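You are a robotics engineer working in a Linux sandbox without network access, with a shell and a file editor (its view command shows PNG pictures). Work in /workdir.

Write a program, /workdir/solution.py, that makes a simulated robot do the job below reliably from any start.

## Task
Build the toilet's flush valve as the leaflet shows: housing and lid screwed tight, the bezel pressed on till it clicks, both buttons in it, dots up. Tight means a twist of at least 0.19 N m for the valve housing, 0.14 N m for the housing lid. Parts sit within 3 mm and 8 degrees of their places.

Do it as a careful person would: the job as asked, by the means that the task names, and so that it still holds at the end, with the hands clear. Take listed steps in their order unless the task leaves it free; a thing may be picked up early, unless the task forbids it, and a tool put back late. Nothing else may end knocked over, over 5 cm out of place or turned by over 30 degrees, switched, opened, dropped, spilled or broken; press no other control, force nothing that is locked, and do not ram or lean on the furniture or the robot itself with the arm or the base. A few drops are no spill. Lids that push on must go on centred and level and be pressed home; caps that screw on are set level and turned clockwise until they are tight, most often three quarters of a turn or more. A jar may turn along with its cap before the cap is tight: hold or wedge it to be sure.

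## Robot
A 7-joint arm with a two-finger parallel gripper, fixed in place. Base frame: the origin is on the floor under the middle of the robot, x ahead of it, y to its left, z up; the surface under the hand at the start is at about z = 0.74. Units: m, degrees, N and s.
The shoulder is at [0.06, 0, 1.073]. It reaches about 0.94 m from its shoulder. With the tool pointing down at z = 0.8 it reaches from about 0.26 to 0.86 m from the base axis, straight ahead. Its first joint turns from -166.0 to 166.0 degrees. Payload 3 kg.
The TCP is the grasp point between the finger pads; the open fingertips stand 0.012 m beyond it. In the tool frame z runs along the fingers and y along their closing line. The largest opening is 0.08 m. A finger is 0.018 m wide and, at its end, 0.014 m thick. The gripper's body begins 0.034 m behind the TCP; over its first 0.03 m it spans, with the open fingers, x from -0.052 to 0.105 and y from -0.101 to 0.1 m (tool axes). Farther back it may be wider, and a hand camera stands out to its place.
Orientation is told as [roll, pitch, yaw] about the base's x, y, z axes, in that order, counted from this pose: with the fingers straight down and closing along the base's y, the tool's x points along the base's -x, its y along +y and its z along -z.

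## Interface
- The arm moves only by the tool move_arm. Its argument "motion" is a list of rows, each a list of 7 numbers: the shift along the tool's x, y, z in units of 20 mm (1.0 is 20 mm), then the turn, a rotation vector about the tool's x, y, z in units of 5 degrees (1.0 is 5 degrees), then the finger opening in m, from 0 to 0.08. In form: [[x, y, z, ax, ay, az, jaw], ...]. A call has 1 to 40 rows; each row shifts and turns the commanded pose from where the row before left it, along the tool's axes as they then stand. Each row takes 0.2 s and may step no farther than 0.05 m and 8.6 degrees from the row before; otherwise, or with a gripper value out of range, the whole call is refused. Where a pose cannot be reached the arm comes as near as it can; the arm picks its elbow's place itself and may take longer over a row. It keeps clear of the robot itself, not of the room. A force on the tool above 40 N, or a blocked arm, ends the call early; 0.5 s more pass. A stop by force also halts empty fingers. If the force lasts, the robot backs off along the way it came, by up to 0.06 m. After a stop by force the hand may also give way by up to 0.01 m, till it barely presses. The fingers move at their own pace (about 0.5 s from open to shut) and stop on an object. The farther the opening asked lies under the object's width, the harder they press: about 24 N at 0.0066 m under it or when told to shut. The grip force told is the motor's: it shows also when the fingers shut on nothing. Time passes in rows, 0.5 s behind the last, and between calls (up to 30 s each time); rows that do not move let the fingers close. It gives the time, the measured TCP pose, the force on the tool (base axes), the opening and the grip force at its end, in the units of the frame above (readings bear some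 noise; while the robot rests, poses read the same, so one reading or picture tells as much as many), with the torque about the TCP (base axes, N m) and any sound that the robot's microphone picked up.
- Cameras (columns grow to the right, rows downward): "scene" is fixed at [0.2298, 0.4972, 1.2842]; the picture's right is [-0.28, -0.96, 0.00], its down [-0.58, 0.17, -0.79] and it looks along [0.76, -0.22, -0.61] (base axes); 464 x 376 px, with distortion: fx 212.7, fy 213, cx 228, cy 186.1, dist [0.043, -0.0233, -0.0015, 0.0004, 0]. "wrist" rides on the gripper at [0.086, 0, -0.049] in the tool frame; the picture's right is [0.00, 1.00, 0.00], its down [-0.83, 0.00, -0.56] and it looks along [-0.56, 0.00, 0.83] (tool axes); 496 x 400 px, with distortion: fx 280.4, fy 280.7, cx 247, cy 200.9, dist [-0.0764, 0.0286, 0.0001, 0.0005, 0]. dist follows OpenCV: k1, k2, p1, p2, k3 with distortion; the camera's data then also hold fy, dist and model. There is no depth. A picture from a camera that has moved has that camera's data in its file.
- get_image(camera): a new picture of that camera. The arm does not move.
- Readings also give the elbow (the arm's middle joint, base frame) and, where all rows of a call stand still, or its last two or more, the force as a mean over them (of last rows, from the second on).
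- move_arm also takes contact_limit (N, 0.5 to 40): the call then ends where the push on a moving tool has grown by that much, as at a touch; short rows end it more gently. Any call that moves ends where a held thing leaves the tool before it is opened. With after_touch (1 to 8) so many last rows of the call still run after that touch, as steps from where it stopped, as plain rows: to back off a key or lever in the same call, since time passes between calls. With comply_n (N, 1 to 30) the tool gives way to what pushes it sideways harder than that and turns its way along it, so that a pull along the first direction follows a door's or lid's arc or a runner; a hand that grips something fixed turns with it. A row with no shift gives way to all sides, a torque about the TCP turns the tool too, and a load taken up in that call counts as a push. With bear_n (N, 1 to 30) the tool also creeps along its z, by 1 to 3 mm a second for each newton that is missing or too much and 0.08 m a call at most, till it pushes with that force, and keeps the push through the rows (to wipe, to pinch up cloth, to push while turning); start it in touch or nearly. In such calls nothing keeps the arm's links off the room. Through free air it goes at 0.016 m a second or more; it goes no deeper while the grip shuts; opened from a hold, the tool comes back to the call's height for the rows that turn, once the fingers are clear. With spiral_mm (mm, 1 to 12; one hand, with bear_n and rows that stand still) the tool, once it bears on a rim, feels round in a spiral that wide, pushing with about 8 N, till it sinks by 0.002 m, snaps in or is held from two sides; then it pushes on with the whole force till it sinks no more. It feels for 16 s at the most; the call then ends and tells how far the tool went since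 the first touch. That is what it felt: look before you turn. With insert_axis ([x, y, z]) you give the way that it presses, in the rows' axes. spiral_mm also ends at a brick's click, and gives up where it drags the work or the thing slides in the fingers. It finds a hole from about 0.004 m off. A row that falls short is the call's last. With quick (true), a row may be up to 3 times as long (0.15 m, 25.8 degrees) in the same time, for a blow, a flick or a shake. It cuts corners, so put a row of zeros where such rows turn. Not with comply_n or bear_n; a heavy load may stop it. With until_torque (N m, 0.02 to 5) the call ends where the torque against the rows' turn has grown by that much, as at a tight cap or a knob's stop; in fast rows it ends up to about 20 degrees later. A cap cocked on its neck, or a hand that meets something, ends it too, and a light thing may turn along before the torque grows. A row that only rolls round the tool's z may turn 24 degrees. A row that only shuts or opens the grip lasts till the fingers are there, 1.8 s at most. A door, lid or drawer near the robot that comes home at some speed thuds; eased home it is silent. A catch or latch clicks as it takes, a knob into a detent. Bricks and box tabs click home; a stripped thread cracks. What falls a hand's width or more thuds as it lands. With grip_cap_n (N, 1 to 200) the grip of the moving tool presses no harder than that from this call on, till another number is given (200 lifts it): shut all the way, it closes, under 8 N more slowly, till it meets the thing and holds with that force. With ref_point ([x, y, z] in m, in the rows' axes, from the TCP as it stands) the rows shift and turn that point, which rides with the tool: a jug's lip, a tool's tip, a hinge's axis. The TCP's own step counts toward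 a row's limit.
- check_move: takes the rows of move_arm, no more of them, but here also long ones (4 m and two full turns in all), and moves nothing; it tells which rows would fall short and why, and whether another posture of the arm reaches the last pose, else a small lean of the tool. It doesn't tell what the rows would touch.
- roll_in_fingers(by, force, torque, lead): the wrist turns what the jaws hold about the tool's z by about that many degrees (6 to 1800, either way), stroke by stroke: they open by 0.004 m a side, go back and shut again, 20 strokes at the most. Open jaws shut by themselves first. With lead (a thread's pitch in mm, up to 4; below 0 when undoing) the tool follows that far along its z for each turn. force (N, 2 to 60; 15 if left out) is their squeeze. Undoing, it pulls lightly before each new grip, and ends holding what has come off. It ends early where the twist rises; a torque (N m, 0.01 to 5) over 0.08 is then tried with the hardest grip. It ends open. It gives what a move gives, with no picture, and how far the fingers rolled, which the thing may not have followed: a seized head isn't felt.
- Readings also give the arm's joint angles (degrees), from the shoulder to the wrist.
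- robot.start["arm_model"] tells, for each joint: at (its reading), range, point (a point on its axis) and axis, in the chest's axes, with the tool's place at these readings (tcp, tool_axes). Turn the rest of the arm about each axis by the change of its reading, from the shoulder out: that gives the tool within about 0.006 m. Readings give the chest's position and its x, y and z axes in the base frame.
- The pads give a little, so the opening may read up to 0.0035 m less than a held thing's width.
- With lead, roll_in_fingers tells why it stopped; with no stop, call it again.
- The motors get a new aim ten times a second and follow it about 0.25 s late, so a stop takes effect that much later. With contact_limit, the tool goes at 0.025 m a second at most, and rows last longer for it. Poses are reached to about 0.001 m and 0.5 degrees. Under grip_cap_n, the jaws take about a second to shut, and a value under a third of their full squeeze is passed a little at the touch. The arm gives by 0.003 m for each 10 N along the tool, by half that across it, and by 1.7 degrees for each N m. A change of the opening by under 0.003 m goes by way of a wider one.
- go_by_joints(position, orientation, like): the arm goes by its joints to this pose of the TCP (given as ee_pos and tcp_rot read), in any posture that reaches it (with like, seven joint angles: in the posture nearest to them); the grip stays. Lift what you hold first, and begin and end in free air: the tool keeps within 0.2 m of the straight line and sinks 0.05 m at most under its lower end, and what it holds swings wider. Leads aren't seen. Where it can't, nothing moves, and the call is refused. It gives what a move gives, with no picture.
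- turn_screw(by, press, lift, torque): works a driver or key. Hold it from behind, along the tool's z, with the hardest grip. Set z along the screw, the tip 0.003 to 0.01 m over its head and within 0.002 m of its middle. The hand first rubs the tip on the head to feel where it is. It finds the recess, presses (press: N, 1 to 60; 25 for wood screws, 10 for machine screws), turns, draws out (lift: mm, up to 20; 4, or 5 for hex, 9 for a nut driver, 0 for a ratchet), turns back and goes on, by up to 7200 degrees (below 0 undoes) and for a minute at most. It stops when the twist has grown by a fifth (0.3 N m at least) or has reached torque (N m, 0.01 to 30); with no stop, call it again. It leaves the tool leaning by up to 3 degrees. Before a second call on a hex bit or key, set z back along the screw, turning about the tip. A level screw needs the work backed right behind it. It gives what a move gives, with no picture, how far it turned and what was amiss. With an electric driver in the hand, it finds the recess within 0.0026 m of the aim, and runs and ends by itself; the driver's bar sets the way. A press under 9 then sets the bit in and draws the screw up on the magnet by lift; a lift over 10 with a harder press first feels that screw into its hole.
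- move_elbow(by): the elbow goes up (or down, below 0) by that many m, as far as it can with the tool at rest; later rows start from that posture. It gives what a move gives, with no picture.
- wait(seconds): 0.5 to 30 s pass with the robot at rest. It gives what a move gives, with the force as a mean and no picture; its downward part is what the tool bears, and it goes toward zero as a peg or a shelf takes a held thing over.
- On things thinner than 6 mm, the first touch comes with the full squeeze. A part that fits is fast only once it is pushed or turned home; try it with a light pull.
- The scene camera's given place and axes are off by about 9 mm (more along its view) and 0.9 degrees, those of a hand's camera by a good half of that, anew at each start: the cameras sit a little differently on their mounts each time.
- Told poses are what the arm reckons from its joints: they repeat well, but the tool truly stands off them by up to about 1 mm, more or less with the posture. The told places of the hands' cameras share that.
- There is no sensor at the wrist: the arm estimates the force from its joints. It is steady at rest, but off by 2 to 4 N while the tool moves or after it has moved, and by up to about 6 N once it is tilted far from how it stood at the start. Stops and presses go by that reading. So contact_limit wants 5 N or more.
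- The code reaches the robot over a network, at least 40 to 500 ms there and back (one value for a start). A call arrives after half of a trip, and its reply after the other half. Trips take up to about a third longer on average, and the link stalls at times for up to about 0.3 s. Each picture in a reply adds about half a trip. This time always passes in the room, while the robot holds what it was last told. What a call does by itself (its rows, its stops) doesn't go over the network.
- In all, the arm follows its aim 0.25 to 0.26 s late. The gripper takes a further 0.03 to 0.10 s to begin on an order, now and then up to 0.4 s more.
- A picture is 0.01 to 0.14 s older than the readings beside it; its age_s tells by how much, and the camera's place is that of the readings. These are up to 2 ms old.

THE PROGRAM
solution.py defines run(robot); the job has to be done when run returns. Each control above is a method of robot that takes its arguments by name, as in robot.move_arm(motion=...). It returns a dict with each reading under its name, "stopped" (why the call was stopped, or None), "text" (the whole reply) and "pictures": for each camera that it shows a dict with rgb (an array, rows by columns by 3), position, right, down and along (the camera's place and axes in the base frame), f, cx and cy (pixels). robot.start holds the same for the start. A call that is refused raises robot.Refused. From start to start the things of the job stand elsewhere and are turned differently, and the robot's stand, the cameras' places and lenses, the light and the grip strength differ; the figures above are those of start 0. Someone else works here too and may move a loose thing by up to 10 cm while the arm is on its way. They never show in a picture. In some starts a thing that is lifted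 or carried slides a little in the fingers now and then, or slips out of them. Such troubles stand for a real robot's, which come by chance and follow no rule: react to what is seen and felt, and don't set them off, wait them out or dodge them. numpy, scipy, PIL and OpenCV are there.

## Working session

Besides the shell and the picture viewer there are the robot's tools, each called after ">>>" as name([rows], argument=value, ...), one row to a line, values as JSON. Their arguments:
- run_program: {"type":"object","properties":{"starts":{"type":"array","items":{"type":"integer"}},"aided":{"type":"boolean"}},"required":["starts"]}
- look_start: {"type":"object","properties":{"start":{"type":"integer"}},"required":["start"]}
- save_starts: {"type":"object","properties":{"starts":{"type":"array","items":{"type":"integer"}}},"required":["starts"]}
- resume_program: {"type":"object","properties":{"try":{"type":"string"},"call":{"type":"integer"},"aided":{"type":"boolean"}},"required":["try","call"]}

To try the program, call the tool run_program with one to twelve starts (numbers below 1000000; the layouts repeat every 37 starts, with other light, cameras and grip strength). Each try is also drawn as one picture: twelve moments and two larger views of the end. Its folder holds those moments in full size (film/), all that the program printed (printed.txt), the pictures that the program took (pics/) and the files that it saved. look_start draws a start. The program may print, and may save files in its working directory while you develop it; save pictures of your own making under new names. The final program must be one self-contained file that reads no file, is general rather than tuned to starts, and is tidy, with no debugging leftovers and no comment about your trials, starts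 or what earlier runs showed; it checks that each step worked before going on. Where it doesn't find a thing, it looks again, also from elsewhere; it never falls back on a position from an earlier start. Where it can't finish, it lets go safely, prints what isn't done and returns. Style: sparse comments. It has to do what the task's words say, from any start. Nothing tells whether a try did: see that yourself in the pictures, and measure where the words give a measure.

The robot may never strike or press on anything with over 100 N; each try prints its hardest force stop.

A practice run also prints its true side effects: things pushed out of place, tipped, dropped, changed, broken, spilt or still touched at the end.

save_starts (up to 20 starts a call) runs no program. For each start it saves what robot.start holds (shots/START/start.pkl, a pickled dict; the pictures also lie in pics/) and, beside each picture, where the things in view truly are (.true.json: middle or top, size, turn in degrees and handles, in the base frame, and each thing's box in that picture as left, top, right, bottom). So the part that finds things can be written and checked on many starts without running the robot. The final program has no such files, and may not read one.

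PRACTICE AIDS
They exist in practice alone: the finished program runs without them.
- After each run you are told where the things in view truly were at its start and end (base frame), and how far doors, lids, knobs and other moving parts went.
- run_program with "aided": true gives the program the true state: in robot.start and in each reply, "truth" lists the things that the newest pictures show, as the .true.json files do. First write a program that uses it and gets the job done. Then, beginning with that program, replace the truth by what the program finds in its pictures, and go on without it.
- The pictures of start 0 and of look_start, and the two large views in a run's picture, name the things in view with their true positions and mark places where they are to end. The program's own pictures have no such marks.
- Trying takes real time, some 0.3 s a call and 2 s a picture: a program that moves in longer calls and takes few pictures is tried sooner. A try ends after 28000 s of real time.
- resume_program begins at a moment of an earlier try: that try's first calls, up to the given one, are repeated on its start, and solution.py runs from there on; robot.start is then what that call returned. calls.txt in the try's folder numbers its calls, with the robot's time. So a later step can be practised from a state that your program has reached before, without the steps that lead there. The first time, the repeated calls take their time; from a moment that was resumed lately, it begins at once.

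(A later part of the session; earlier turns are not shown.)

```bash
cd /workdir; cat src/a_head.py src/b_view.py src/c_calib.py src/d_shapes.py
```

```text
"""Builds the toilet's flush valve on its base plate, as the leaflet shows.

Lengths are in mm and angles in degrees. A tool pose is [x, y, z, yaw, tilt],
the tilt being a turn about the line along which the fingers close.
"""
from collections import namedtuple
from contextlib import suppress
from itertools import islice, product
from operator import itemgetter

import cv2
import numpy as np
from scipy.optimize import least_squares
from scipy.spatial.transform import Rotation

TABLE = 740.0
SHOULDER = np.array([60.0, 0.0, 1073.0])
UPPER_ARM, FOREARM, ELBOW_CRANK = 326.6, 392.8, 0.215
WRIST_BACK, WRIST_ASIDE = 207.0, 88.0
YAW_RANGE = (-112.0, 202.0)
CAMERA_AT = np.array([86.1, 0.0, -49.2])
CAMERA_AXES = np.array([[0, 1, 0], [-0.8269, 0, -0.5623], [-0.5623, 0, 0.8269]]).T
OPEN = 80.0
UP = np.array([0.0, 0.0, 1.0])
first_of, second_of = itemgetter(0), itemgetter(1)


class Trouble(Exception):
    """A step did not work out."""


class Lost(Trouble):
    """A part is nowhere to be seen, or cannot be got at."""


def turn(axis, degrees):
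    c, s = np.cos(np.radians(degrees)), np.sin(np.radians(degrees))
    return np.array({"x": [[1, 0, 0], [0, c, -s], [0, s, c]],
                     "y": [[c, 0, s], [0, 1, 0], [-s, 0, c]],
                     "z": [[c, -s, 0], [s, c, 0], [0, 0, 1]]}[axis])


def tool_axes(yaw, tilt):
    return turn("z", yaw) @ turn("y", tilt) @ np.diag([-1.0, 1.0, -1.0])


def unit(v):
    return v / (np.linalg.norm(v, axis=-1, keepdims=True) + 1e-12)


def wrap(degrees):
    return (degrees + 180.0) % 360.0 - 180.0


def heading(v):
    return np.degrees(np.arctan2(v[1], v[0]))


def towards(degrees):
    return turn("z", degrees)[:, 0]


def azimuth(point):
    return heading(point[:2] - SHOULDER[:2])


def polar(radius, degrees):
    return np.r_[SHOULDER[:2], TABLE] + radius * towards(degrees)


def blur(image, sigma):
    return cv2.GaussianBlur(image, (0, 0), sigma)


def sample(image, uv):
    flat = uv.reshape(-1, uv.shape[-2], 2).astype(np.float32)
    got = cv2.remap(image, flat, None, cv2.INTER_LINEAR)
    return got.reshape(uv.shape[:-1] + image.shape[2:])


class View:
    """One picture; mount is the shared correction to the told camera pose."""

    def __init__(self, picture, mount=None, gap=None):
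        self.rgb = picture["rgb"].astype(np.float32)
        self.mount = np.zeros(6) if mount is None else mount
        self.told_at = 1000 * np.array(picture["position"], float)
        self.told_axes = np.array([picture[k] for k in ("right", "down", "along")], float).T
        self.focal = np.array([picture["f"], picture.get("fy", picture["f"])])
        self.centre = np.array([picture["cx"], picture["cy"]])
        self.dist = np.array(picture.get("dist", np.zeros(5)), float)
        self.tool = Rotation.from_matrix(self.told_axes @ CAMERA_AXES.T).as_matrix()
        self.tcp = self.told_at - self.tool @ CAMERA_AT
        self.gap = gap
        self.frame = np.zeros(self.rgb.shape[:2], np.float32)
        self.frame[4:-3, 3:-3] = 1
        self.clear = self.clear_of_fingers(3.0)
        self.unexplained = np.ones_like(self.frame)
        self.smooth = blur(self.rgb, 0.6)
        fine, coarse = (np.percentile(np.hypot(*np.gradient(blur(self.rgb.mean(2), k))), 99.9) for k in (0.6, 2.0))
        self.crispness = float(np.clip(fine / (2.15 * coarse + 1e-6), 0.75, 1))
        log = np.log(self.smooth + 6)
        self.tones = np.dstack([log.mean(2), log[..., 0] - log[..., 2],
                                log[..., 1] - (log[..., 0] + log[..., 2]) / 2])

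    def pose(self, mount=None):
        mount = self.mount if mount is None else mount
        return (self.told_at + self.told_axes @ mount[:3],
                self.told_axes @ Rotation.from_rotvec(np.radians(mount[3:6])).as_matrix())

    def project(self, points):
        eye, axes = self.pose()
        seen = (points - eye) @ axes
        depth = np.maximum(seen[..., 2], 1.0)
        x, y = seen[..., 0] / depth, seen[..., 1] / depth
        k1, k2, p1, p2, k3 = self.dist
        r = np.minimum(x * x + y * y, 2.5)
        gain = 1 + r * (k1 + r * (k2 + r * k3))
        bent = [x * gain + 2 * p1 * x * y + p2 * (r + 2 * x * x),
                y * gain + 2 * p2 * x * y + p1 * (r + 2 * y * y)]
        return np.clip(np.stack(bent, -1) * self.focal + self.centre, -9999, 9999)

    def clear_of_fingers(self, margin):
        mask = self.frame.copy()
        outline = [(-1, 13), (15, 13), (32, -36), (5, -36), (-1, -9)]
        for side in (-1, 1) if self.gap is not None else ():
            corners = [(x, side * (self.gap / 2 + y + margin * np.sign(y - 6)), z + margin * np.sign(z))
                       for x in (-10 - margin, 10 + margin) for y, z in outline]
            uv = self.project(self.tcp + np.array(corners) @ self.tool.T)
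            cv2.fillConvexPoly(mask, cv2.convexHull(np.int32(uv)), 0)
        return mask

    def covered(self, points):
        mask = cv2.fillConvexPoly(np.zeros_like(self.frame), cv2.convexHull(np.int32(self.project(points))), 1)
        return cv2.dilate(mask, np.ones((5, 5)))


class Grid:
    """A square of level plane onto which pictures are flattened."""

    def __init__(self, middle, half, step):
        line = np.arange(-half, half + step / 2, step)
        self.xy = np.stack(np.meshgrid(middle[0] + line, middle[1] + line), -1)
        self.step = step

    def within(self, middle, radius):
        return np.linalg.norm(self.xy - middle[:2], axis=-1) < radius

    def pixels(self, view, z):
        size = len(self.xy)
        sparse = cv2.resize(self.xy, (size // 4, size // 4))
        return cv2.resize(view.project(np.dstack([sparse, np.full(sparse.shape[:2], z)])), (size, size))

    def ring_mean(self, image, inner, outer):
        n = int(outer / self.step + 1)
        radius = np.hypot(*np.mgrid[-n:n + 1, -n:n + 1]) * self.step
        kernel = np.clip((outer - radius) / self.step + 0.5, 0, 1)
        if inner > 0:
            kernel -= np.clip((inner - radius) / self.step + 0.5, 0, 1)
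        return cv2.filter2D(image, -1, np.float32(kernel / kernel.sum()))

    def peaks(self, score, count, apart):
        score, found = score.copy(), []
        for _ in range(count):
            index = np.unravel_index(score.argmax(), score.shape)
            found.append((float(score[index]), self.xy[index]))
            score[self.within(self.xy[index], apart)] = -np.inf
        return found


def base_candidates(view):
    """Places that look like a dark disc on a pale plate amid wood."""
    grid = Grid(SHOULDER, 900, 4.0)
    uv = grid.pixels(view, TABLE + 16)
    light, warmth, _ = np.moveaxis(sample(view.tones, uv), -1, 0)
    clear = sample(view.clear, uv)

    def mean(image, inner, outer):
        return grid.ring_mean(image * clear, inner, outer) / (grid.ring_mean(clear, inner, outer) + 1e-3)

    plate = mean(light, 48, 62)
    uneven = np.sqrt(np.maximum(mean(light * light, 48, 62) - plate ** 2, 0))
    contrast = plate - mean(light, 12, 38) - uneven
    wood = mean(warmth, 95, 125) - np.maximum(mean(warmth, 48, 62), mean(warmth, 12, 38))
    score = np.clip(contrast, 0, 1) * np.clip(wood / 0.2, 0, 1) * (grid.ring_mean(clear, 0, 62) > 0.8)
    return grid.peaks(score * (grid.within(SHOULDER, 850) & ~grid.within(SHOULDER, 300)), 2, 80)


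def wood_mask(view):
    chroma = view.tones[..., 1:]
    usual = np.median(chroma[:280][view.clear[:280] > 0], axis=0)
    return np.float32((np.abs(blur(chroma, 1.0) - usual) < (0.2, 0.07)).all(2)) * view.clear


def flattened_grain(view, grid, z):
    uv = grid.pixels(view, z)
    light = sample(np.log(view.rgb.mean(2) + 6), uv)
    wood = cv2.morphologyEx(np.uint8(sample(wood_mask(view), uv) > 0.9), cv2.MORPH_CLOSE, np.ones((3, 3)))
    wood = np.float32(cv2.erode(wood, np.ones((5, 5))))
    grain = (blur(light, 1.0) - blur(light * wood, 5) / (blur(wood, 5) + 1e-3)) * wood
    grain /= np.sqrt(blur(grain * grain, 12)) + 0.005
    near = grid.within(view.told_at, 1.5 * (view.told_at[2] - z))
    return np.uint8(np.clip(128 + 40 * grain, 0, 255)), np.uint8(cv2.erode(wood, np.ones((31, 31))) * near)


def grain_matches(flats):
    matches = []
    for i, (first, first_ok) in enumerate(flats):
        for j, (second, second_ok) in enumerate(flats[:i]):
            spots = cv2.goodFeaturesToTrack(first, 80, 0.02, 15, mask=first_ok & second_ok, blockSize=15)
            if spots is None:
                continue
            moved, found, _ = cv2.calcOpticalFlowPyrLK(first, second, spots, None, winSize=(31, 31), maxLevel=2)
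            for a, b in zip(spots[found > 0].tolist(), moved[found > 0].tolist()):
                if min(b) > 0 and max(b) < len(second) - 1:
                    patches = cv2.getRectSubPix(first, (31, 31), a), cv2.getRectSubPix(second, (31, 31), b)
                    if cv2.matchTemplate(*patches, cv2.TM_CCOEFF_NORMED)[0, 0] > 0.62:
                        matches.append((i, j, *a, *b))
    return np.array(matches).reshape(-1, 6)


def calibrate(views, middle):
    """Corrects the views' shared mount so that they agree on the table's grain.

    Returns the table's height, or None if the pictures do not settle it.
    """
    mount, table, grid = views[0].mount, TABLE, Grid(middle, 300, 1.0)

    def poses(trial):
        return [np.array(part) for part in zip(*(view.pose(trial) for view in views))]

    for _ in range(3):
        matches = grain_matches([flattened_grain(view, grid, table) for view in views])
        if len(matches) < 60:
            return None
        which = matches[:, :2].astype(int)
        spots = np.dstack([matches[:, 2:].reshape(-1, 2, 2) + grid.xy[0, 0], np.full(which.shape, table)])
        eyes, axes = poses(mount)
        rays = np.einsum("nkji,nkj->nki", axes[which], spots - eyes[which])

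        def misfit(x):
            eyes, axes = poses(x)
            way, eye = np.einsum("nkij,nkj->nki", axes[which], rays), eyes[which]
            hit = eye[..., :2] + way[..., :2] * (TABLE + x[6] - eye[..., 2:]) / way[..., 2:]
            return np.r_[2 * (hit[:, 0] - hit[:, 1]).ravel(), x / (5, 5, 5, 0.6, 0.6, 0.6, 2)]

        solved = least_squares(misfit, np.r_[mount, table - TABLE], loss="cauchy")
        mount[:], table = solved.x[:6], TABLE + solved.x[6]
    return table if np.median(np.abs(solved.fun)) < 1.5 else None


def part_axes(pose):
    return turn("z", pose[3]) @ turn("y", pose[4]) @ turn("z", pose[5])


def upright(place, spin=0.0):
    return np.r_[place, 0.0, 0.0, spin]


def placed(points, pose):
    return pose[:3] + points @ part_axes(pose).T


def circle(radius, count, middle=(0.0, 0.0)):
    angle = (np.arange(count) + 0.5) * 2 * np.pi / count
    return middle + radius * np.c_[np.cos(angle), np.sin(angle)]


def rectangle(x0, x1, y0, y1):
    return np.array([(x0, y0), (x1, y0), (x1, y1), (x0, y1)], float)


def outward(polygon):
    """Normals of a counter-clockwise polygon's sides."""
    return unit(np.roll(polygon, -1, 0) - polygon)[:, ::-1] * (1, -1)


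def lifted(flat, z):
    return np.c_[flat, np.full(len(flat), z)]


class Turned:
    """A solid of revolution; the corners are (radius, height[, shows as a crease])."""

    def __init__(self, *corners):
        self.corners = np.array([corner[:2] for corner in corners], float)
        self.crease = [len(corner) > 2 for corner in corners]
        self.normals = outward(self.corners)
        self.mask = np.zeros((500, 250), np.uint8)
        cv2.fillPoly(self.mask, [np.int32(4 * self.corners) + (0, 4)], 1)
        self.mask = cv2.erode(self.mask, np.ones((3, 3)))

    def inside(self, points):
        column = np.minimum(4 * np.hypot(points[..., 0], points[..., 1]) + 0.5, 249).astype(int)
        return self.mask[np.clip(4 * points[..., 2] + 4.5, 0, 499).astype(int), column] > 0

    def skin(self):
        sides = zip(self.corners, np.roll(self.corners, -1, 0), self.normals)
        rings = [ring for start, end, normal in sides if normal[0] > -0.5
                 for ring in np.linspace(start, end, int(np.linalg.norm(end - start) / 9) + 1, endpoint=False)]
        return np.concatenate([lifted(circle(radius, int(radius) + 2), z) for radius, z in rings])

    def edges(self, eye):
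        for k, (radius, z) in enumerate(self.corners):
            if radius == 0:
                continue
            ring = circle(1, int(16 + 2 * radius))
            points = lifted(radius * ring, z)
            sight = np.c_[ring @ eye[:2] - radius, np.full(len(ring), eye[2] - z)]
            before, after = self.normals[k - 1], self.normals[k]
            faces = (sight @ np.c_[before, after] > 0).sum(1)
            convex = before[0] * after[1] > before[1] * after[0]
            shown = (faces == 1) & convex | (faces == 2) & self.crease[k]
            yield points[shown], lifted(ring[:, ::-1] * (-1, 1), 0)[shown]
            top, span = self.corners[(k + 1) % len(self.corners), 1], np.hypot(*eye[:2])
            for side in (-1, 1) if after[0] > 0.999 and span > 1.3 * radius else ():
                graze = radius * towards(heading(eye) + side * np.degrees(np.arccos(radius / span)))
                heights = np.arange(z + 2, top - 1, 2.5)
                yield graze + np.outer(heights, UP), np.tile(UP, (len(heights), 1))


class Prism:
    """An upright convex prism with chamfered ends; without height, a mere outline."""

    def __init__(self, outline, bottom, top, spacing=1.5, chamfer=0.0):
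        self.bottom, self.top, self.chamfer = bottom, top, chamfer
        self.outline, self.normals = outline, outward(outline)
        closed = np.r_[outline, outline[:1]]
        length = np.r_[0, np.cumsum(np.linalg.norm(np.diff(closed, axis=0), axis=1))]
        steps = np.arange(spacing / 2, length[-1], spacing)
        self.rim = np.c_[np.interp(steps, length, closed[:, 0]), np.interp(steps, length, closed[:, 1])]
        self.rim_normals = self.normals[np.searchsorted(length, steps) - 1]

    def inside(self, points):
        within = (points[..., 2] > self.bottom + 0.3) & (points[..., 2] < self.top - 0.3 - self.chamfer)
        limits = (self.outline * self.normals).sum(1) - 0.3
        within[within] = (points[within][:, :2] @ self.normals.T < limits).all(1)
        return within

    def skin(self):
        rings = np.r_[self.rim[::3], self.rim[::6] / 2]
        return np.concatenate([lifted(rings, z) for z in np.linspace(self.bottom, self.top, 4)])

    def edges(self, eye):
        cut, tangents = self.chamfer, lifted(self.rim_normals[:, ::-1] * (-1, 1), 0)
        facing = ((eye[:2] - self.rim) * self.rim_normals).sum(1)
        upper, lower = facing > self.top - eye[2], facing > eye[2] - self.bottom
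        rims = [(0, self.top - cut, upper), (cut, self.top, ~upper),
                (0, self.bottom + cut, (facing > 0) & ~lower), (cut, self.bottom, lower)]
        for inset, z, shown in rims if self.top > self.bottom else rims[:2]:
            yield lifted(self.rim - inset * self.rim_normals, z)[shown], tangents[shown]
        front = ((eye[:2] - self.outline) * self.normals).sum(1) > 0
        heights = np.arange(self.bottom + 2, self.top - 1, 1.2)
        for corner in self.outline[front != np.roll(front, 1)]:
            yield np.r_[corner, 0] + np.outer(heights, UP), np.tile(UP, (len(heights), 1))


def sleeve(bore, radius, height, chamfer):
    return Turned((bore + chamfer, 0), (radius - chamfer, 0), (radius, chamfer), (radius, height - chamfer),
                  (radius - chamfer, height), (bore + chamfer, height), (bore, height - chamfer), (bore, chamfer))


def button(flat, half_width, dots):
    """A slice of the round button face, its origin midway between the dots."""
    side = np.sign(dots[0][0])
    arc = np.linspace(-1, 1, 17) * np.arcsin(half_width / 22.4)
    outline = side * np.r_[[(side * flat, -half_width)], 22.4 * np.c_[np.cos(arc), np.sin(arc)],
                           [(side * flat, half_width)]]
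    middle = np.mean(dots, axis=0)
    marks = [Prism(circle(3.6, 24, dot - middle), 26, 26, 0.8) for dot in dots]
    return [Prism(outline - middle, 0, 26.2, chamfer=1.4)] + marks


SHAPES = {
    "base": [Turned((0, 11), (42, 11), (42, 16), (40, 16), (40, 21, 1), (34, 21), (34, 29.5, 1), (28.5, 29.5, 1),
                    (28.5, 20), (20, 20), (20, 30, 1), (15.75, 30, 1), (15.75, 20), (5, 20), (5, 83), (3.5, 85), (0, 85))],
    "plate": [Prism(rectangle(-65, 65, -65, 65), 0, 11.5, 5)]
             + [Prism(rectangle(-12.5, 12.5, y, y + 24), 2, 2, 3) for y in (-85, 61)],
    "washer": [sleeve(5.5, 21.5, 8, 0.6)],
    "tube": [Turned((6, 0), (20, 0), (20, 4.4), (10.5, 4.4), (10.5, 86.5), (8.9, 88.2), (6, 88.2))],
    "blue": [sleeve(11, 21.5, 30, 1.5)],
    "green": [sleeve(11, 19.5, 20, 1.5)],
    "housing": [Turned((22.5, 0), (27.4, 0), (27.4, 12), (28, 12), (28, 80.4), (25.5, 80.4, 1), (25.5, 91.6, 1),
                       (22.5, 91.6, 1), (22.5, 80.3, 1))],
    "lid": [Turned((26, 0), (28.8, 0), (29.5, 0.7), (29.5, 14.6), (27.9, 16.2), (16, 16.2), (16, 32.7, 1),
                   (15, 33.7), (10, 33.7, 1), (10, 12), (26, 12))],
    "bezel": [Turned((16, 0), (20.6, 0), (20.6, 16), (27, 18), (27, 32.8, 1), (26, 33.8), (24.2, 33.8),
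                     (23.2, 32.6, 1), (23.2, 18.3), (0, 18.3), (0, 14), (16, 14)),
              Prism(rectangle(-6.5, -3.6, -22.5, 22.5), 18.3, 31.5)],
    "small": button(-7.3, 18.5, [(-14.9, 0.0)]),
    "large": button(-2.7, 21.1, [(9.8, -5.5), (9.8, 5.5)]),
}
RADIUS = dict(washer=21.5, tube=20, blue=21.5, green=19.5, housing=28, lid=29.5, bezel=27, small=21, large=25)
HEIGHT = dict(washer=8, tube=88, blue=30, green=20, housing=92, lid=34, bezel=34, small=26, large=26)
# Along the bezel's x: a button's origin from the bezel's middle, and its flat ends from that origin.
BUTTONS = dict(small=(-14.9, 4.9), large=(9.8, -7.4))
ORIENTED, LONG = ("bezel", *BUTTONS), ("tube", "housing")
PLATE = 11.5
SKIN = {name: solids[0].skin() for name, solids in SHAPES.items()}
# The tilts at which each part may come to rest after a fall, and where along its axis it is then gripped.
TIPPED = dict(washer={90: 4}, tube={96.6: 73}, blue={90: 21}, green={90: 15}, housing={90: 80, 180: 12},
              lid={90: 12, 125: 12, 180: 10}, bezel={70: 26, 90: 26, 180: 24},
              small={90: 20, -90: 20, 180: 6}, large={90: 20, -90: 20, 180: 6})
# From how far off upright each part, let go, still comes to stand.
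STEADY = dict(washer=45, tube=9, blue=27, green=30, housing=12, lid=42, bezel=22, small=11, large=20)


def nearest_rest(name, pose):
    return min((0, *TIPPED[name]), key=lambda tilt: abs(wrap(tilt - pose[4])))


def is_tipped(pose):
    return abs(wrap(pose[4])) > 6


def middle_of(name, pose):
    return placed(HEIGHT[name] / 2 * UP, pose)


def bottom_of(name, pose):
    return placed(SKIN[name], pose)[:, 2].min()


def distance_to(name, pose, points, extra=0.0):
    """From the part, lengthened at its foot by extra, to the nearest point; below zero for points inside it."""
    x, y, z = ((points - pose[:3]) @ part_axes(pose)).T
    out = np.array([np.hypot(x, y) - RADIUS[name], np.maximum(z - HEIGHT[name], -z - extra)])
    return (np.hypot(*np.maximum(out, 0)) + np.minimum(out.max(0), 0)).min()


def resting(name, place, yaw, tilt, spin=0.0):
    """The pose of a part that touches the place's level with its middle over the place."""
    if tilt == 0:
        return upright(place, yaw + spin)
    pose = np.r_[0.0, 0.0, 0.0, yaw, tilt, spin]
    pose[:3] = place - np.r_[middle_of(name, pose)[:2], bottom_of(name, pose)]
    return pose


def told_from(yaw, name, pose):
    """The pose nearest to the given one that tilts only along that yaw."""
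    axes = turn("z", -yaw) @ part_axes(pose)
    tilt = np.degrees(np.arctan2(axes[0, 2], axes[2, 2]))
    told = np.r_[pose[:3], yaw, tilt, heading(turn("y", -tilt) @ axes[:, 0])]
    told[:3] += middle_of(name, pose) - middle_of(name, told)
    return told
```

```bash
cd /workdir; cat src/e_fit.py src/f_find.py src/g_arm.py
```

```text
def behind_fingers(view, points):
    x, y, z = np.moveaxis((points - view.tcp) @ view.tool, -1, 0)
    out = np.abs(y) - view.gap / 2
    return (np.abs(x) < 11) & (z < 13.5) & (out > np.clip(-9 - z, 0, 30) / 4 - 0.5) & (out < 20 - z / 3)


def in_sight(view, points, things):
    rays = points[:, None] + unit(view.pose()[0] - points)[:, None] * np.geomspace(1.2, 170, 46)[:, None]
    hidden = behind_fingers(view, rays).any(1) | (sample(view.frame, view.project(points)[None])[0] < 1)
    for name, pose in things:
        local = (rays - pose[:3]) @ part_axes(pose)
        for solid in SHAPES[name]:
            hidden |= solid.inside(local).any(1)
    return ~hidden


def visible_edges(view, names, pose, others):
    """Edge points and tangents, in their own frame, that the view can see of the named shapes."""
    eye, axes = view.pose()[0], part_axes(pose)
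    pieces = [edge for name in names for solid in SHAPES[name] for edge in solid.edges((eye - pose[:3]) @ axes)]
    points, tangents = (np.concatenate(column) for column in zip(*pieces))
    shown = in_sight(view, placed(points, pose), [(name, pose) for name in names] + list(others))
    return points[shown], tangents[shown]


def discount(view, names, pose, others):
    """Keeps the edges of a known thing from counting as evidence for anything else."""
    points, tangents = visible_edges(view, names, pose, others)
    strokes = view.project(placed(np.stack([points - 3 * tangents, points + 3 * tangents], 1), pose))
    cv2.polylines(view.unexplained, np.int32(strokes.round()), False, 0, 5)


def edge_evidence(view, points, tangents, pose, steps, reach):
    """How edge-like the picture is across each edge point, and how each step moves that point."""
    def pixels(local, trial):
        return view.project(placed(local, trial))

    uv = pixels(points, pose)
    along = unit(pixels(points + 0.2 * tangents, pose) - uv)
    across = along[:, ::-1] * (1, -1)
    spots = uv[:, None] + np.arange(-reach, reach + 0.1, 0.5)[:, None] * across[:, None]
    colour = sum(sample(view.smooth, spots + shift * along[:, None]) for shift in (-1.2, 0, 1.2)) / 3
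    slope = np.linalg.norm(np.gradient(colour, 0.5, axis=1), axis=2) * sample(view.unexplained, spots)
    scale = 0.08 * view.crispness * (colour.mean((1, 2))[:, None] + 40)
    moves = np.array([((pixels(points, pose + 0.1 * step) - uv) * across).sum(1) / 0.1 for step in steps]).T
    return slope / scale, moves


def nearest_peaks(slope, expected):
    """For each row the offset (pixels) and weight of the likeliest edge near the expected one."""
    middle, left, right = slope[:, 1:-1], slope[:, :-2], slope[:, 2:]
    offsets = (np.arange(middle.shape[1]) - (middle.shape[1] - 1) / 2) / 2
    offsets = offsets + np.clip((left - right) / (left + right - 2 * middle - 1e-6), -1, 1) / 4
    weight = middle ** 2 / (1 + middle ** 2) * (middle >= left) * (middle > right)
    best = (weight * np.exp(-((offsets - expected[:, None]) / 1.5) ** 2)).argmax(1)
    rows = np.arange(len(slope))
    return offsets[rows, best], weight[rows, best]


def fit(names, pose, views, slack, others=(), search=(), pivot=0.0):
    """Lays the shapes' edges on those in the pictures; returns the pose and the share of edges matched.

    slack is how far the pose may be off (along and across its yaw, up, and in its three angles, which turn
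    about the height pivot on its axis), and search lists which of these to scan over that range first.
    """
    pose, slack, steps, total = np.array(pose, float), np.array(slack) + 1e-4, np.eye(6), np.zeros(6)
    steps[:3, :3] = turn("z", pose[3]).T
    steps[3, :3] = -np.radians(pivot) * np.cross(UP, part_axes(pose)[:, 2])
    steps[4, :3] = -np.radians(pivot) * turn("z", pose[3]) @ turn("y", pose[4])[:, 0]
    for scan in [search] * bool(search) + [()] * 3:
        edges = [(view, *visible_edges(view, names, pose + total @ steps, others)) for view in views]
        found = [edge_evidence(*edge, pose + total @ steps, steps, 40 if scan else 5)
                 for edge in edges if len(edge[1]) > 15]
        if not found:
            return pose, 0.0
        slope, moves = (np.concatenate(column) for column in zip(*found))
        change = best_shift(slope, moves, slack, scan) if scan else np.zeros(6)
        for _ in range(0 if scan else 4):
            offset, weight = nearest_peaks(slope, moves @ change)
            weight = weight / (1 + ((offset - moves @ change) / 0.7) ** 2) ** 2
            change = np.linalg.solve(moves.T * weight @ moves + np.diag(slack ** -2),
                                     moves.T * weight @ offset - total / slack ** 2)
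        total += change
    return pose + total @ steps, float(weight.mean())


def best_shift(slope, moves, slack, scan):
    few = slice(None, None, len(slope) // 400 + 1)
    strength, moves = slope[few] / (1 + slope[few]), moves[few]
    strength = strength - cv2.blur(strength, (15, 1))
    counts = np.clip(slack * np.abs(moves).mean(0) * 1.5, 2, 24 if len(scan) < 3 else 10).astype(int)
    lines = [np.linspace(-1, 1, 2 * counts[k] + 1) * slack[k] if k in scan else [0.0] for k in range(6)]
    shifts = np.stack(np.meshgrid(*lines), -1).reshape(-1, 6)
    columns = np.clip(2 * shifts @ moves.T + slope.shape[1] / 2, 0, slope.shape[1] - 1).astype(int)
    return shifts[strength[np.arange(len(strength)), columns].sum(1).argmax()]


# Rings that each part fills: colour ("-" for any other), height, inner and outer radius, share expected.
LOOKS = {
    "washer": [("red", 8, 8, 19, 1), ("-red", 4, 27, 33, 1)],
    "tube": [("white", 88, 6.5, 10, 0.9), ("-white", 88, 0, 4, 0.9), ("white", 5, 12, 18, 0.8)],
    "blue": [("blue", 30, 13, 19, 1), ("blue", 3, 14, 19, 0.7), ("-blue", 15, 31, 37, 1)],
    "green": [("green", 20, 13, 18, 1), ("green", 3, 14, 17, 0.7), ("-green", 10, 27, 33, 1)],
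    "housing": [("white", 92, 22.5, 26, 0.9), ("-white", 92, 0, 19, 0.6), ("grey", 45, 24, 27, 0.8),
                ("grey", 5, 22, 26, 0.8)],
    "lid": [("dark", 34, 0, 15, 0.9), ("dark", 15, 17, 28, 1), ("dark", 2, 17, 28, 1), ("-dark", 8, 37, 44, 1)],
    "bezel": [("grey", 33, 0, 26, 1), ("dark", 30, 0, 20, 0.3), ("-dark", 33, 24, 27, 0.9), ("-grey", 33, 31, 37, 0.9)],
    "small": [("green", 26, 0, 3, 0.6), ("-green", 26, 6, 12, 1), ("grey", 26, 5, 8, 0.5)],
    "large": [("blue", 26, 2, 9, 0.25), ("-blue", 26, 11, 20, 1), ("grey", 26, 9, 12, 0.7)],
}
COLOUR = dict(washer="red", tube="grey", blue="blue", green="green", housing="grey", lid="dark", bezel="grey",
              small="grey", large="grey")
# Coloured points that tell a part's top from its foot.
MARKS = dict(small=("green", lifted(circle(1.5, 6), 26.2)),
             large=("blue", lifted(np.r_[circle(1.5, 3, (0, -5.5)), circle(1.5, 3, (0, 5.5))], 26.2)),
             housing=("white", lifted(circle(25.8, 24), 86)))
LEAFLET_WIDTH, LEAFLET_DEPTH, LEAFLET_HEIGHT, LEAFLET_LEAN = 420, 195, 265, 25


def ramp(value, low, high):
    return np.clip((value - low) / (high - low), 0, 1)


def colours(view, wood):
    """How much each pixel is of each colour, judged against the tones of the table's wood."""
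    light, warmth, green = np.moveaxis(view.tones - np.float32(wood), -1, 0)
    found = {"red": ramp(-green, 0.15, 0.3) * ramp(warmth, 0.2, 0.45),
             "blue": ramp(-warmth, 0.55, 0.95), "green": ramp(green, 0.1, 0.3),
             "wood": ramp(np.abs(warmth), 0.22, 0.14) * ramp(np.abs(green), 0.1, 0.05)}
    found["grey"] = ramp(-warmth, 0.08, 0.22) * ramp(-warmth, 0.95, 0.65) * (1 - found["green"])
    found["white"] = found["grey"] * ramp(light, -0.1, 0.2)
    found["dark"] = found["grey"] * ramp(-light, 0.3, 0.6)
    return found


def likeness(name, views, wood, grid, floor):
    """For each place of the grid, how much it looks like the part standing at that height."""
    total, count = 0, 0
    for view in views:
        painted, score, clear = colours(view, wood), 1, 1
        for colour, height, inner, outer, share in LOOKS[name] + [("wood", 0, RADIUS[name] + 5, RADIUS[name] + 15, 0.5)]:
            uv = grid.pixels(view, floor + height)
            image = 1 - painted[colour[1:]] if colour[0] == "-" else painted[colour]
            seen = grid.ring_mean(sample(view.clear, uv), inner, outer)
            filled = grid.ring_mean(sample(image * view.clear, uv), inner, outer) / (seen + 0.01) / share
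            score, clear = score * np.minimum(filled, 0.9 + 0.1 * filled), np.minimum(clear, seen)
        weight = ramp(clear, 0.5, 0.9)
        total, count = total + weight * score, count + weight
    return total / (count + 0.2)


def nearest_views(views, place, count):
    showing = [view for view in views if sample(view.clear, view.project(place + np.outer([0, 30], UP))[None]).min() > 0]
    return sorted(showing, key=lambda view: np.linalg.norm(view.told_at - place))[:count]


def fit_standing(name, place, views, others=()):
    """The pose of a part that stands near the place, turned any way, and how well it fits."""
    pose, match = upright(place), 0.0
    if name not in BUTTONS:
        pose, match = fit([name], pose, views, (9, 9, 0, 0, 0, 0), others, (0, 1))
    if name in ORIENTED:
        tries = [fit([name], upright(pose[:3], spin), views, (2, 2, 0, 0, 0, 12), others, (0, 1, 5))
                 for spin in range(0, 360, 24)]
        pose, match = max(tries, key=second_of)
    return pose, match


def locate(name, views, wood, grid, floor, allowed):
    """The pose of the part if the views show it standing on the table, else None."""
    best, most = None, 0.16
    for score, xy in grid.peaks(likeness(name, views, wood, grid, floor) * allowed, 3, 25):
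        if 0.7 * score > most:
            place = np.r_[xy, floor]
            pose, match = fit_standing(name, place, nearest_views(views, place, 3))
            if score * match > most and match > 0.25:
                best, most = pose, score * match
    return best


def traces(name, views, wood, grid, floor, known, plate):
    """Middles of the patches of the part's colour that no known thing accounts for, the largest first."""
    total, count = 0, 0
    for view in views:
        free = view.clear * (1 - np.max([view.covered(points) for points in known], axis=0))
        own, pale = colours(view, wood)[COLOUR[name]] * free, view.covered(plate) * free > 0
        if pale.any():
            tones = view.tones[pale]
            own[pale] *= ramp(np.linalg.norm(tones - np.median(tones, axis=0), axis=1), 0.1, 0.25)
        uv = grid.pixels(view, floor + min(RADIUS[name], HEIGHT[name] / 2))
        total, count = total + sample(own, uv), count + sample(free, uv)
    share = blur(total / (count + 0.3), 3 / grid.step)
    _, _, stats, middles = cv2.connectedComponentsWithStats(np.uint8(share > 0.45))
    areas = stats[:, cv2.CC_STAT_AREA] * grid.step ** 2
    return [np.r_[grid.xy[0, 0] + grid.step * middles[k], floor] for k in np.argsort(-areas)
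            if 80 < areas[k] < 4 * RADIUS[name] * (HEIGHT[name] + RADIUS[name])]


def mark_evidence(name, pose, views, painted, others):
    """Above zero where the part's marks show at its top, below zero where they show at its foot."""
    colour, points = MARKS[name]
    evidence = 0.0
    for sign, end in ((1, points), (-1, points * (1, 1, -1) + HEIGHT[name] * UP)):
        spots = placed(end, pose)
        shown = np.array([in_sight(view, spots, [(name, pose), *others]) for view in views])
        seen = np.array([sample(paint[colour], view.project(spots)[None])[0] for view, paint in zip(views, painted)])
        evidence += sign * (seen[shown] - 0.25).sum() / (shown.sum() + 2)
    return evidence


def fit_fallen(name, places, views, wood, others):
    """How well, and in which pose, a part at rest near one of the places fits the views.

    Several places mean ground of several heights, on which the part may also lean.
    """
    painted, pivot = [colours(view, wood) for view in views], HEIGHT[name] / 2

    def rated(pose, slack, scan):
        pose, match = fit([name], pose, views, slack, others, scan, pivot)
        return match + (0.2 * mark_evidence(name, pose, views, painted, others) if name in MARKS else 0), match, pose

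    def best(tries, count):
        return sorted(tries, key=first_of, reverse=True)[:count]

    tries = best([rated(resting(name, place, yaw, tilt), (max(8, HEIGHT[name] / 3), 8, 0, 10, 0, 0), (0, 1, 3))
                  for place in places for tilt in (0, *TIPPED[name])
                  for yaw in range(0, 360, 20 if tilt % 180 or name in ORIENTED else 360)], 6)
    tries = best(tries + [rated(pose, (3, 3, 0, 4, 0, 0), (0, 1)) for _, _, pose in tries], 6)
    if len(places) > 1:
        leaning = tries + [(0, 0, resting(name, place + 6 * UP, yaw, tilt)) for place in places[:-1]
                           for yaw in range(0, 360, 45) for tilt in (15, 35) if name not in LONG]
        for slack, scan in (((4, 4, 9, 5, 16, 0), (0, 2, 4)), ((5, 5, 2, 12, 4, 0), (0, 1, 3))) * 2:
            leaning = best([rated(pose, slack, scan) for _, _, pose in leaning], 8)
        tries = best(tries + [found for found in leaning if found[0] > 1.15 * tries[0][0]], 1)
    _, match, pose = tries[0]
    return match, pose if is_tipped(pose) else upright(pose[:3], pose[3] + pose[5])


def seen_as(colour, views, wood, grid, floor):
    """For each view, how much each place of the grid is of the colour, and whether it shows at all."""
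    pixels = [grid.pixels(view, floor) for view in views]
    return (np.array([sample(colours(view, wood)[colour] * view.clear, uv) for view, uv in zip(views, pixels)]),
            np.array([sample(view.clear, uv) for view, uv in zip(views, pixels)]))


def locate_leaflet(views, wood, base):
    """The middle of the leaflet's lower edge and the way that it leans: (x, y, heading)."""
    grid = Grid(base, 640, 4.0)
    bare, shown = seen_as("wood", views, wood, grid, base[2])
    bare, shown = bare.max(0), shown.max(0)
    paper = seen_as("white", views, wood, grid, base[2])[0].max(0) * (1 - bare)
    offsets = 4.0 * np.dstack(np.mgrid[-66:67, -66:67][::-1])
    best = (0.9, None)
    for facing in np.arange(-80, 81, 2) + azimuth(base):
        back, aside = offsets @ towards(facing)[:2], np.abs(offsets @ towards(facing + 90)[:2]) - LEAFLET_WIDTH / 2
        face = (back > 0) & (back < 40) & (aside < 0)
        around = (back > -30) & (back < 40) & (aside < 40) & ~face
        score = cv2.filter2D(paper - bare, -1, np.float32(face / face.sum() - around / around.sum()))
        value, xy = grid.peaks(score * grid.within(base, 420), 1, 1)[0]
        best = max(best, (value, np.r_[xy, facing]), key=first_of)
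    return best[1]


class Arm:
    """Moves the tool, in the frame in which the hand camera's place is told."""

    def __init__(self, robot):
        self.robot = robot
        self.mount = np.zeros(6)
        self.offset = np.zeros(3)
        self.jaw = OPEN
        self.heard, self.idle_twists = [], []
        self.note(robot.start)
        self.sync()

    def note(self, reply):
        self.reply = reply
        self.gap = 1000 * reply["finger_gap"]
        self.heard += [line for line in reply.get("text", "").splitlines() if line.startswith("heard")]
        if self.jaw > 0:
            self.idle_twists.append(reply["torque"][2])
        return reply

    def twist(self):
        """The torque about the vertical, less what it reads with the fingers open."""
        return self.reply["torque"][2] - np.median(self.idle_twists[-30:])

    def measured(self):
        return 1000 * np.array(self.reply["ee_pos"]) - self.offset

    def sync(self, position=None, axes=None):
        if position is None:
            position = self.measured()
            axes = Rotation.from_euler("xyz", self.reply["tcp_rot"], degrees=True).as_matrix() @ tool_axes(0, 0)
        rough = azimuth(position) - self.reply["joint angles"][6]
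        yaw = rough + wrap(heading(axes[:, 1]) - 90 - rough)
        tilt = np.degrees(np.arctan2(-axes[:, 2] @ towards(yaw), -axes[2, 2]))
        self.pose, self.axes = np.r_[position, yaw, tilt], axes

    def rows(self, poses, speed):
        rows, pose, axes = [], self.pose, self.axes
        for goal in poses:
            span = goal - pose
            count = int(max(np.linalg.norm(span[:3]) / (0.2 * speed), np.hypot(*span[3:]) / 8) + 1)
            for k in range(1, count + 1):
                new = tool_axes(*(pose + span * k / count)[3:])
                spin = np.degrees(Rotation.from_matrix(axes.T @ new).as_rotvec())
                parts = int(np.linalg.norm(spin) / 8.5 + 1)
                row = np.r_[span[:3] @ axes / 20 / count / parts, spin / 5 / parts, self.jaw / 1000]
                rows += [row.tolist()] * parts
                axes = new
            pose = goal
        return rows

    def move(self, *poses, speed=200, **options):
        """Goes through the poses; tells whether it got to the last one."""
        poses = [np.array(pose, float) for pose in poses]
        rows = self.rows(poses, speed)
        for first in range(0, len(rows), 40):
            reply = self.note(self.robot.move_arm(motion=rows[first:first + 40], **options))
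            if reply["stopped"] or "out of reach" in reply["text"]:
                self.sync()
                if reply["stopped"] or first + 40 < len(rows):
                    return False
                return np.linalg.norm(self.pose - poses[-1]) < 3
        self.pose, self.axes = poses[-1], tool_axes(*poses[-1][3:])
        return True

    def raise_elbow(self):
        if arm_points(self.pose)[2][2] > 1000 * self.reply["elbow"][2] + 15:
            self.note(self.robot.move_elbow(by=0.3))

    def is_twisted(self):
        joints = self.reply["joint angles"]
        return abs(joints[0] - azimuth(self.pose)) > 80 or abs(joints[4]) > 115 or "at its end" in self.reply["text"]

    def untwist(self):
        """Rises well over everything and returns to the posture of the start."""
        facing = float(azimuth(self.pose))
        home = polar(500, facing) + 430 * UP
        self.move(np.r_[self.pose[:2], max(self.pose[2], TABLE + 280), self.pose[3:]])
        self.move(np.r_[home, self.pose[3:]])
        if self.pose[2] > TABLE + 360:
            with suppress(self.robot.Refused):
                self.note(self.robot.go_by_joints(position=(home / 1000).tolist(), orientation=[0, 0, facing],
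                                                  like=[facing, *self.robot.start["joint angles"][1:]]))
                self.sync()

    def stay(self, rows=1, **options):
        return self.note(self.robot.move_arm(motion=[[0.0] * 6 + [self.jaw / 1000]] * rows, **options))

    def grip(self, opening, cap=200):
        self.jaw = float(min(opening, OPEN))
        self.stay(3 if cap == 200 else 7, grip_cap_n=cap)

    def look(self):
        self.stay()
        view = View(self.robot.get_image(camera="wrist")["pictures"]["wrist"], self.mount, self.gap)
        self.offset += self.measured() - view.tcp
        self.sync(view.tcp, view.tool)
        return view


def viewpoint(target, distance, yaw, tilt):
    """The tool pose from which the camera has the target in its middle."""
    return np.r_[target - tool_axes(yaw, tilt) @ (CAMERA_AT + distance * CAMERA_AXES[:, 2]), yaw, tilt]
```

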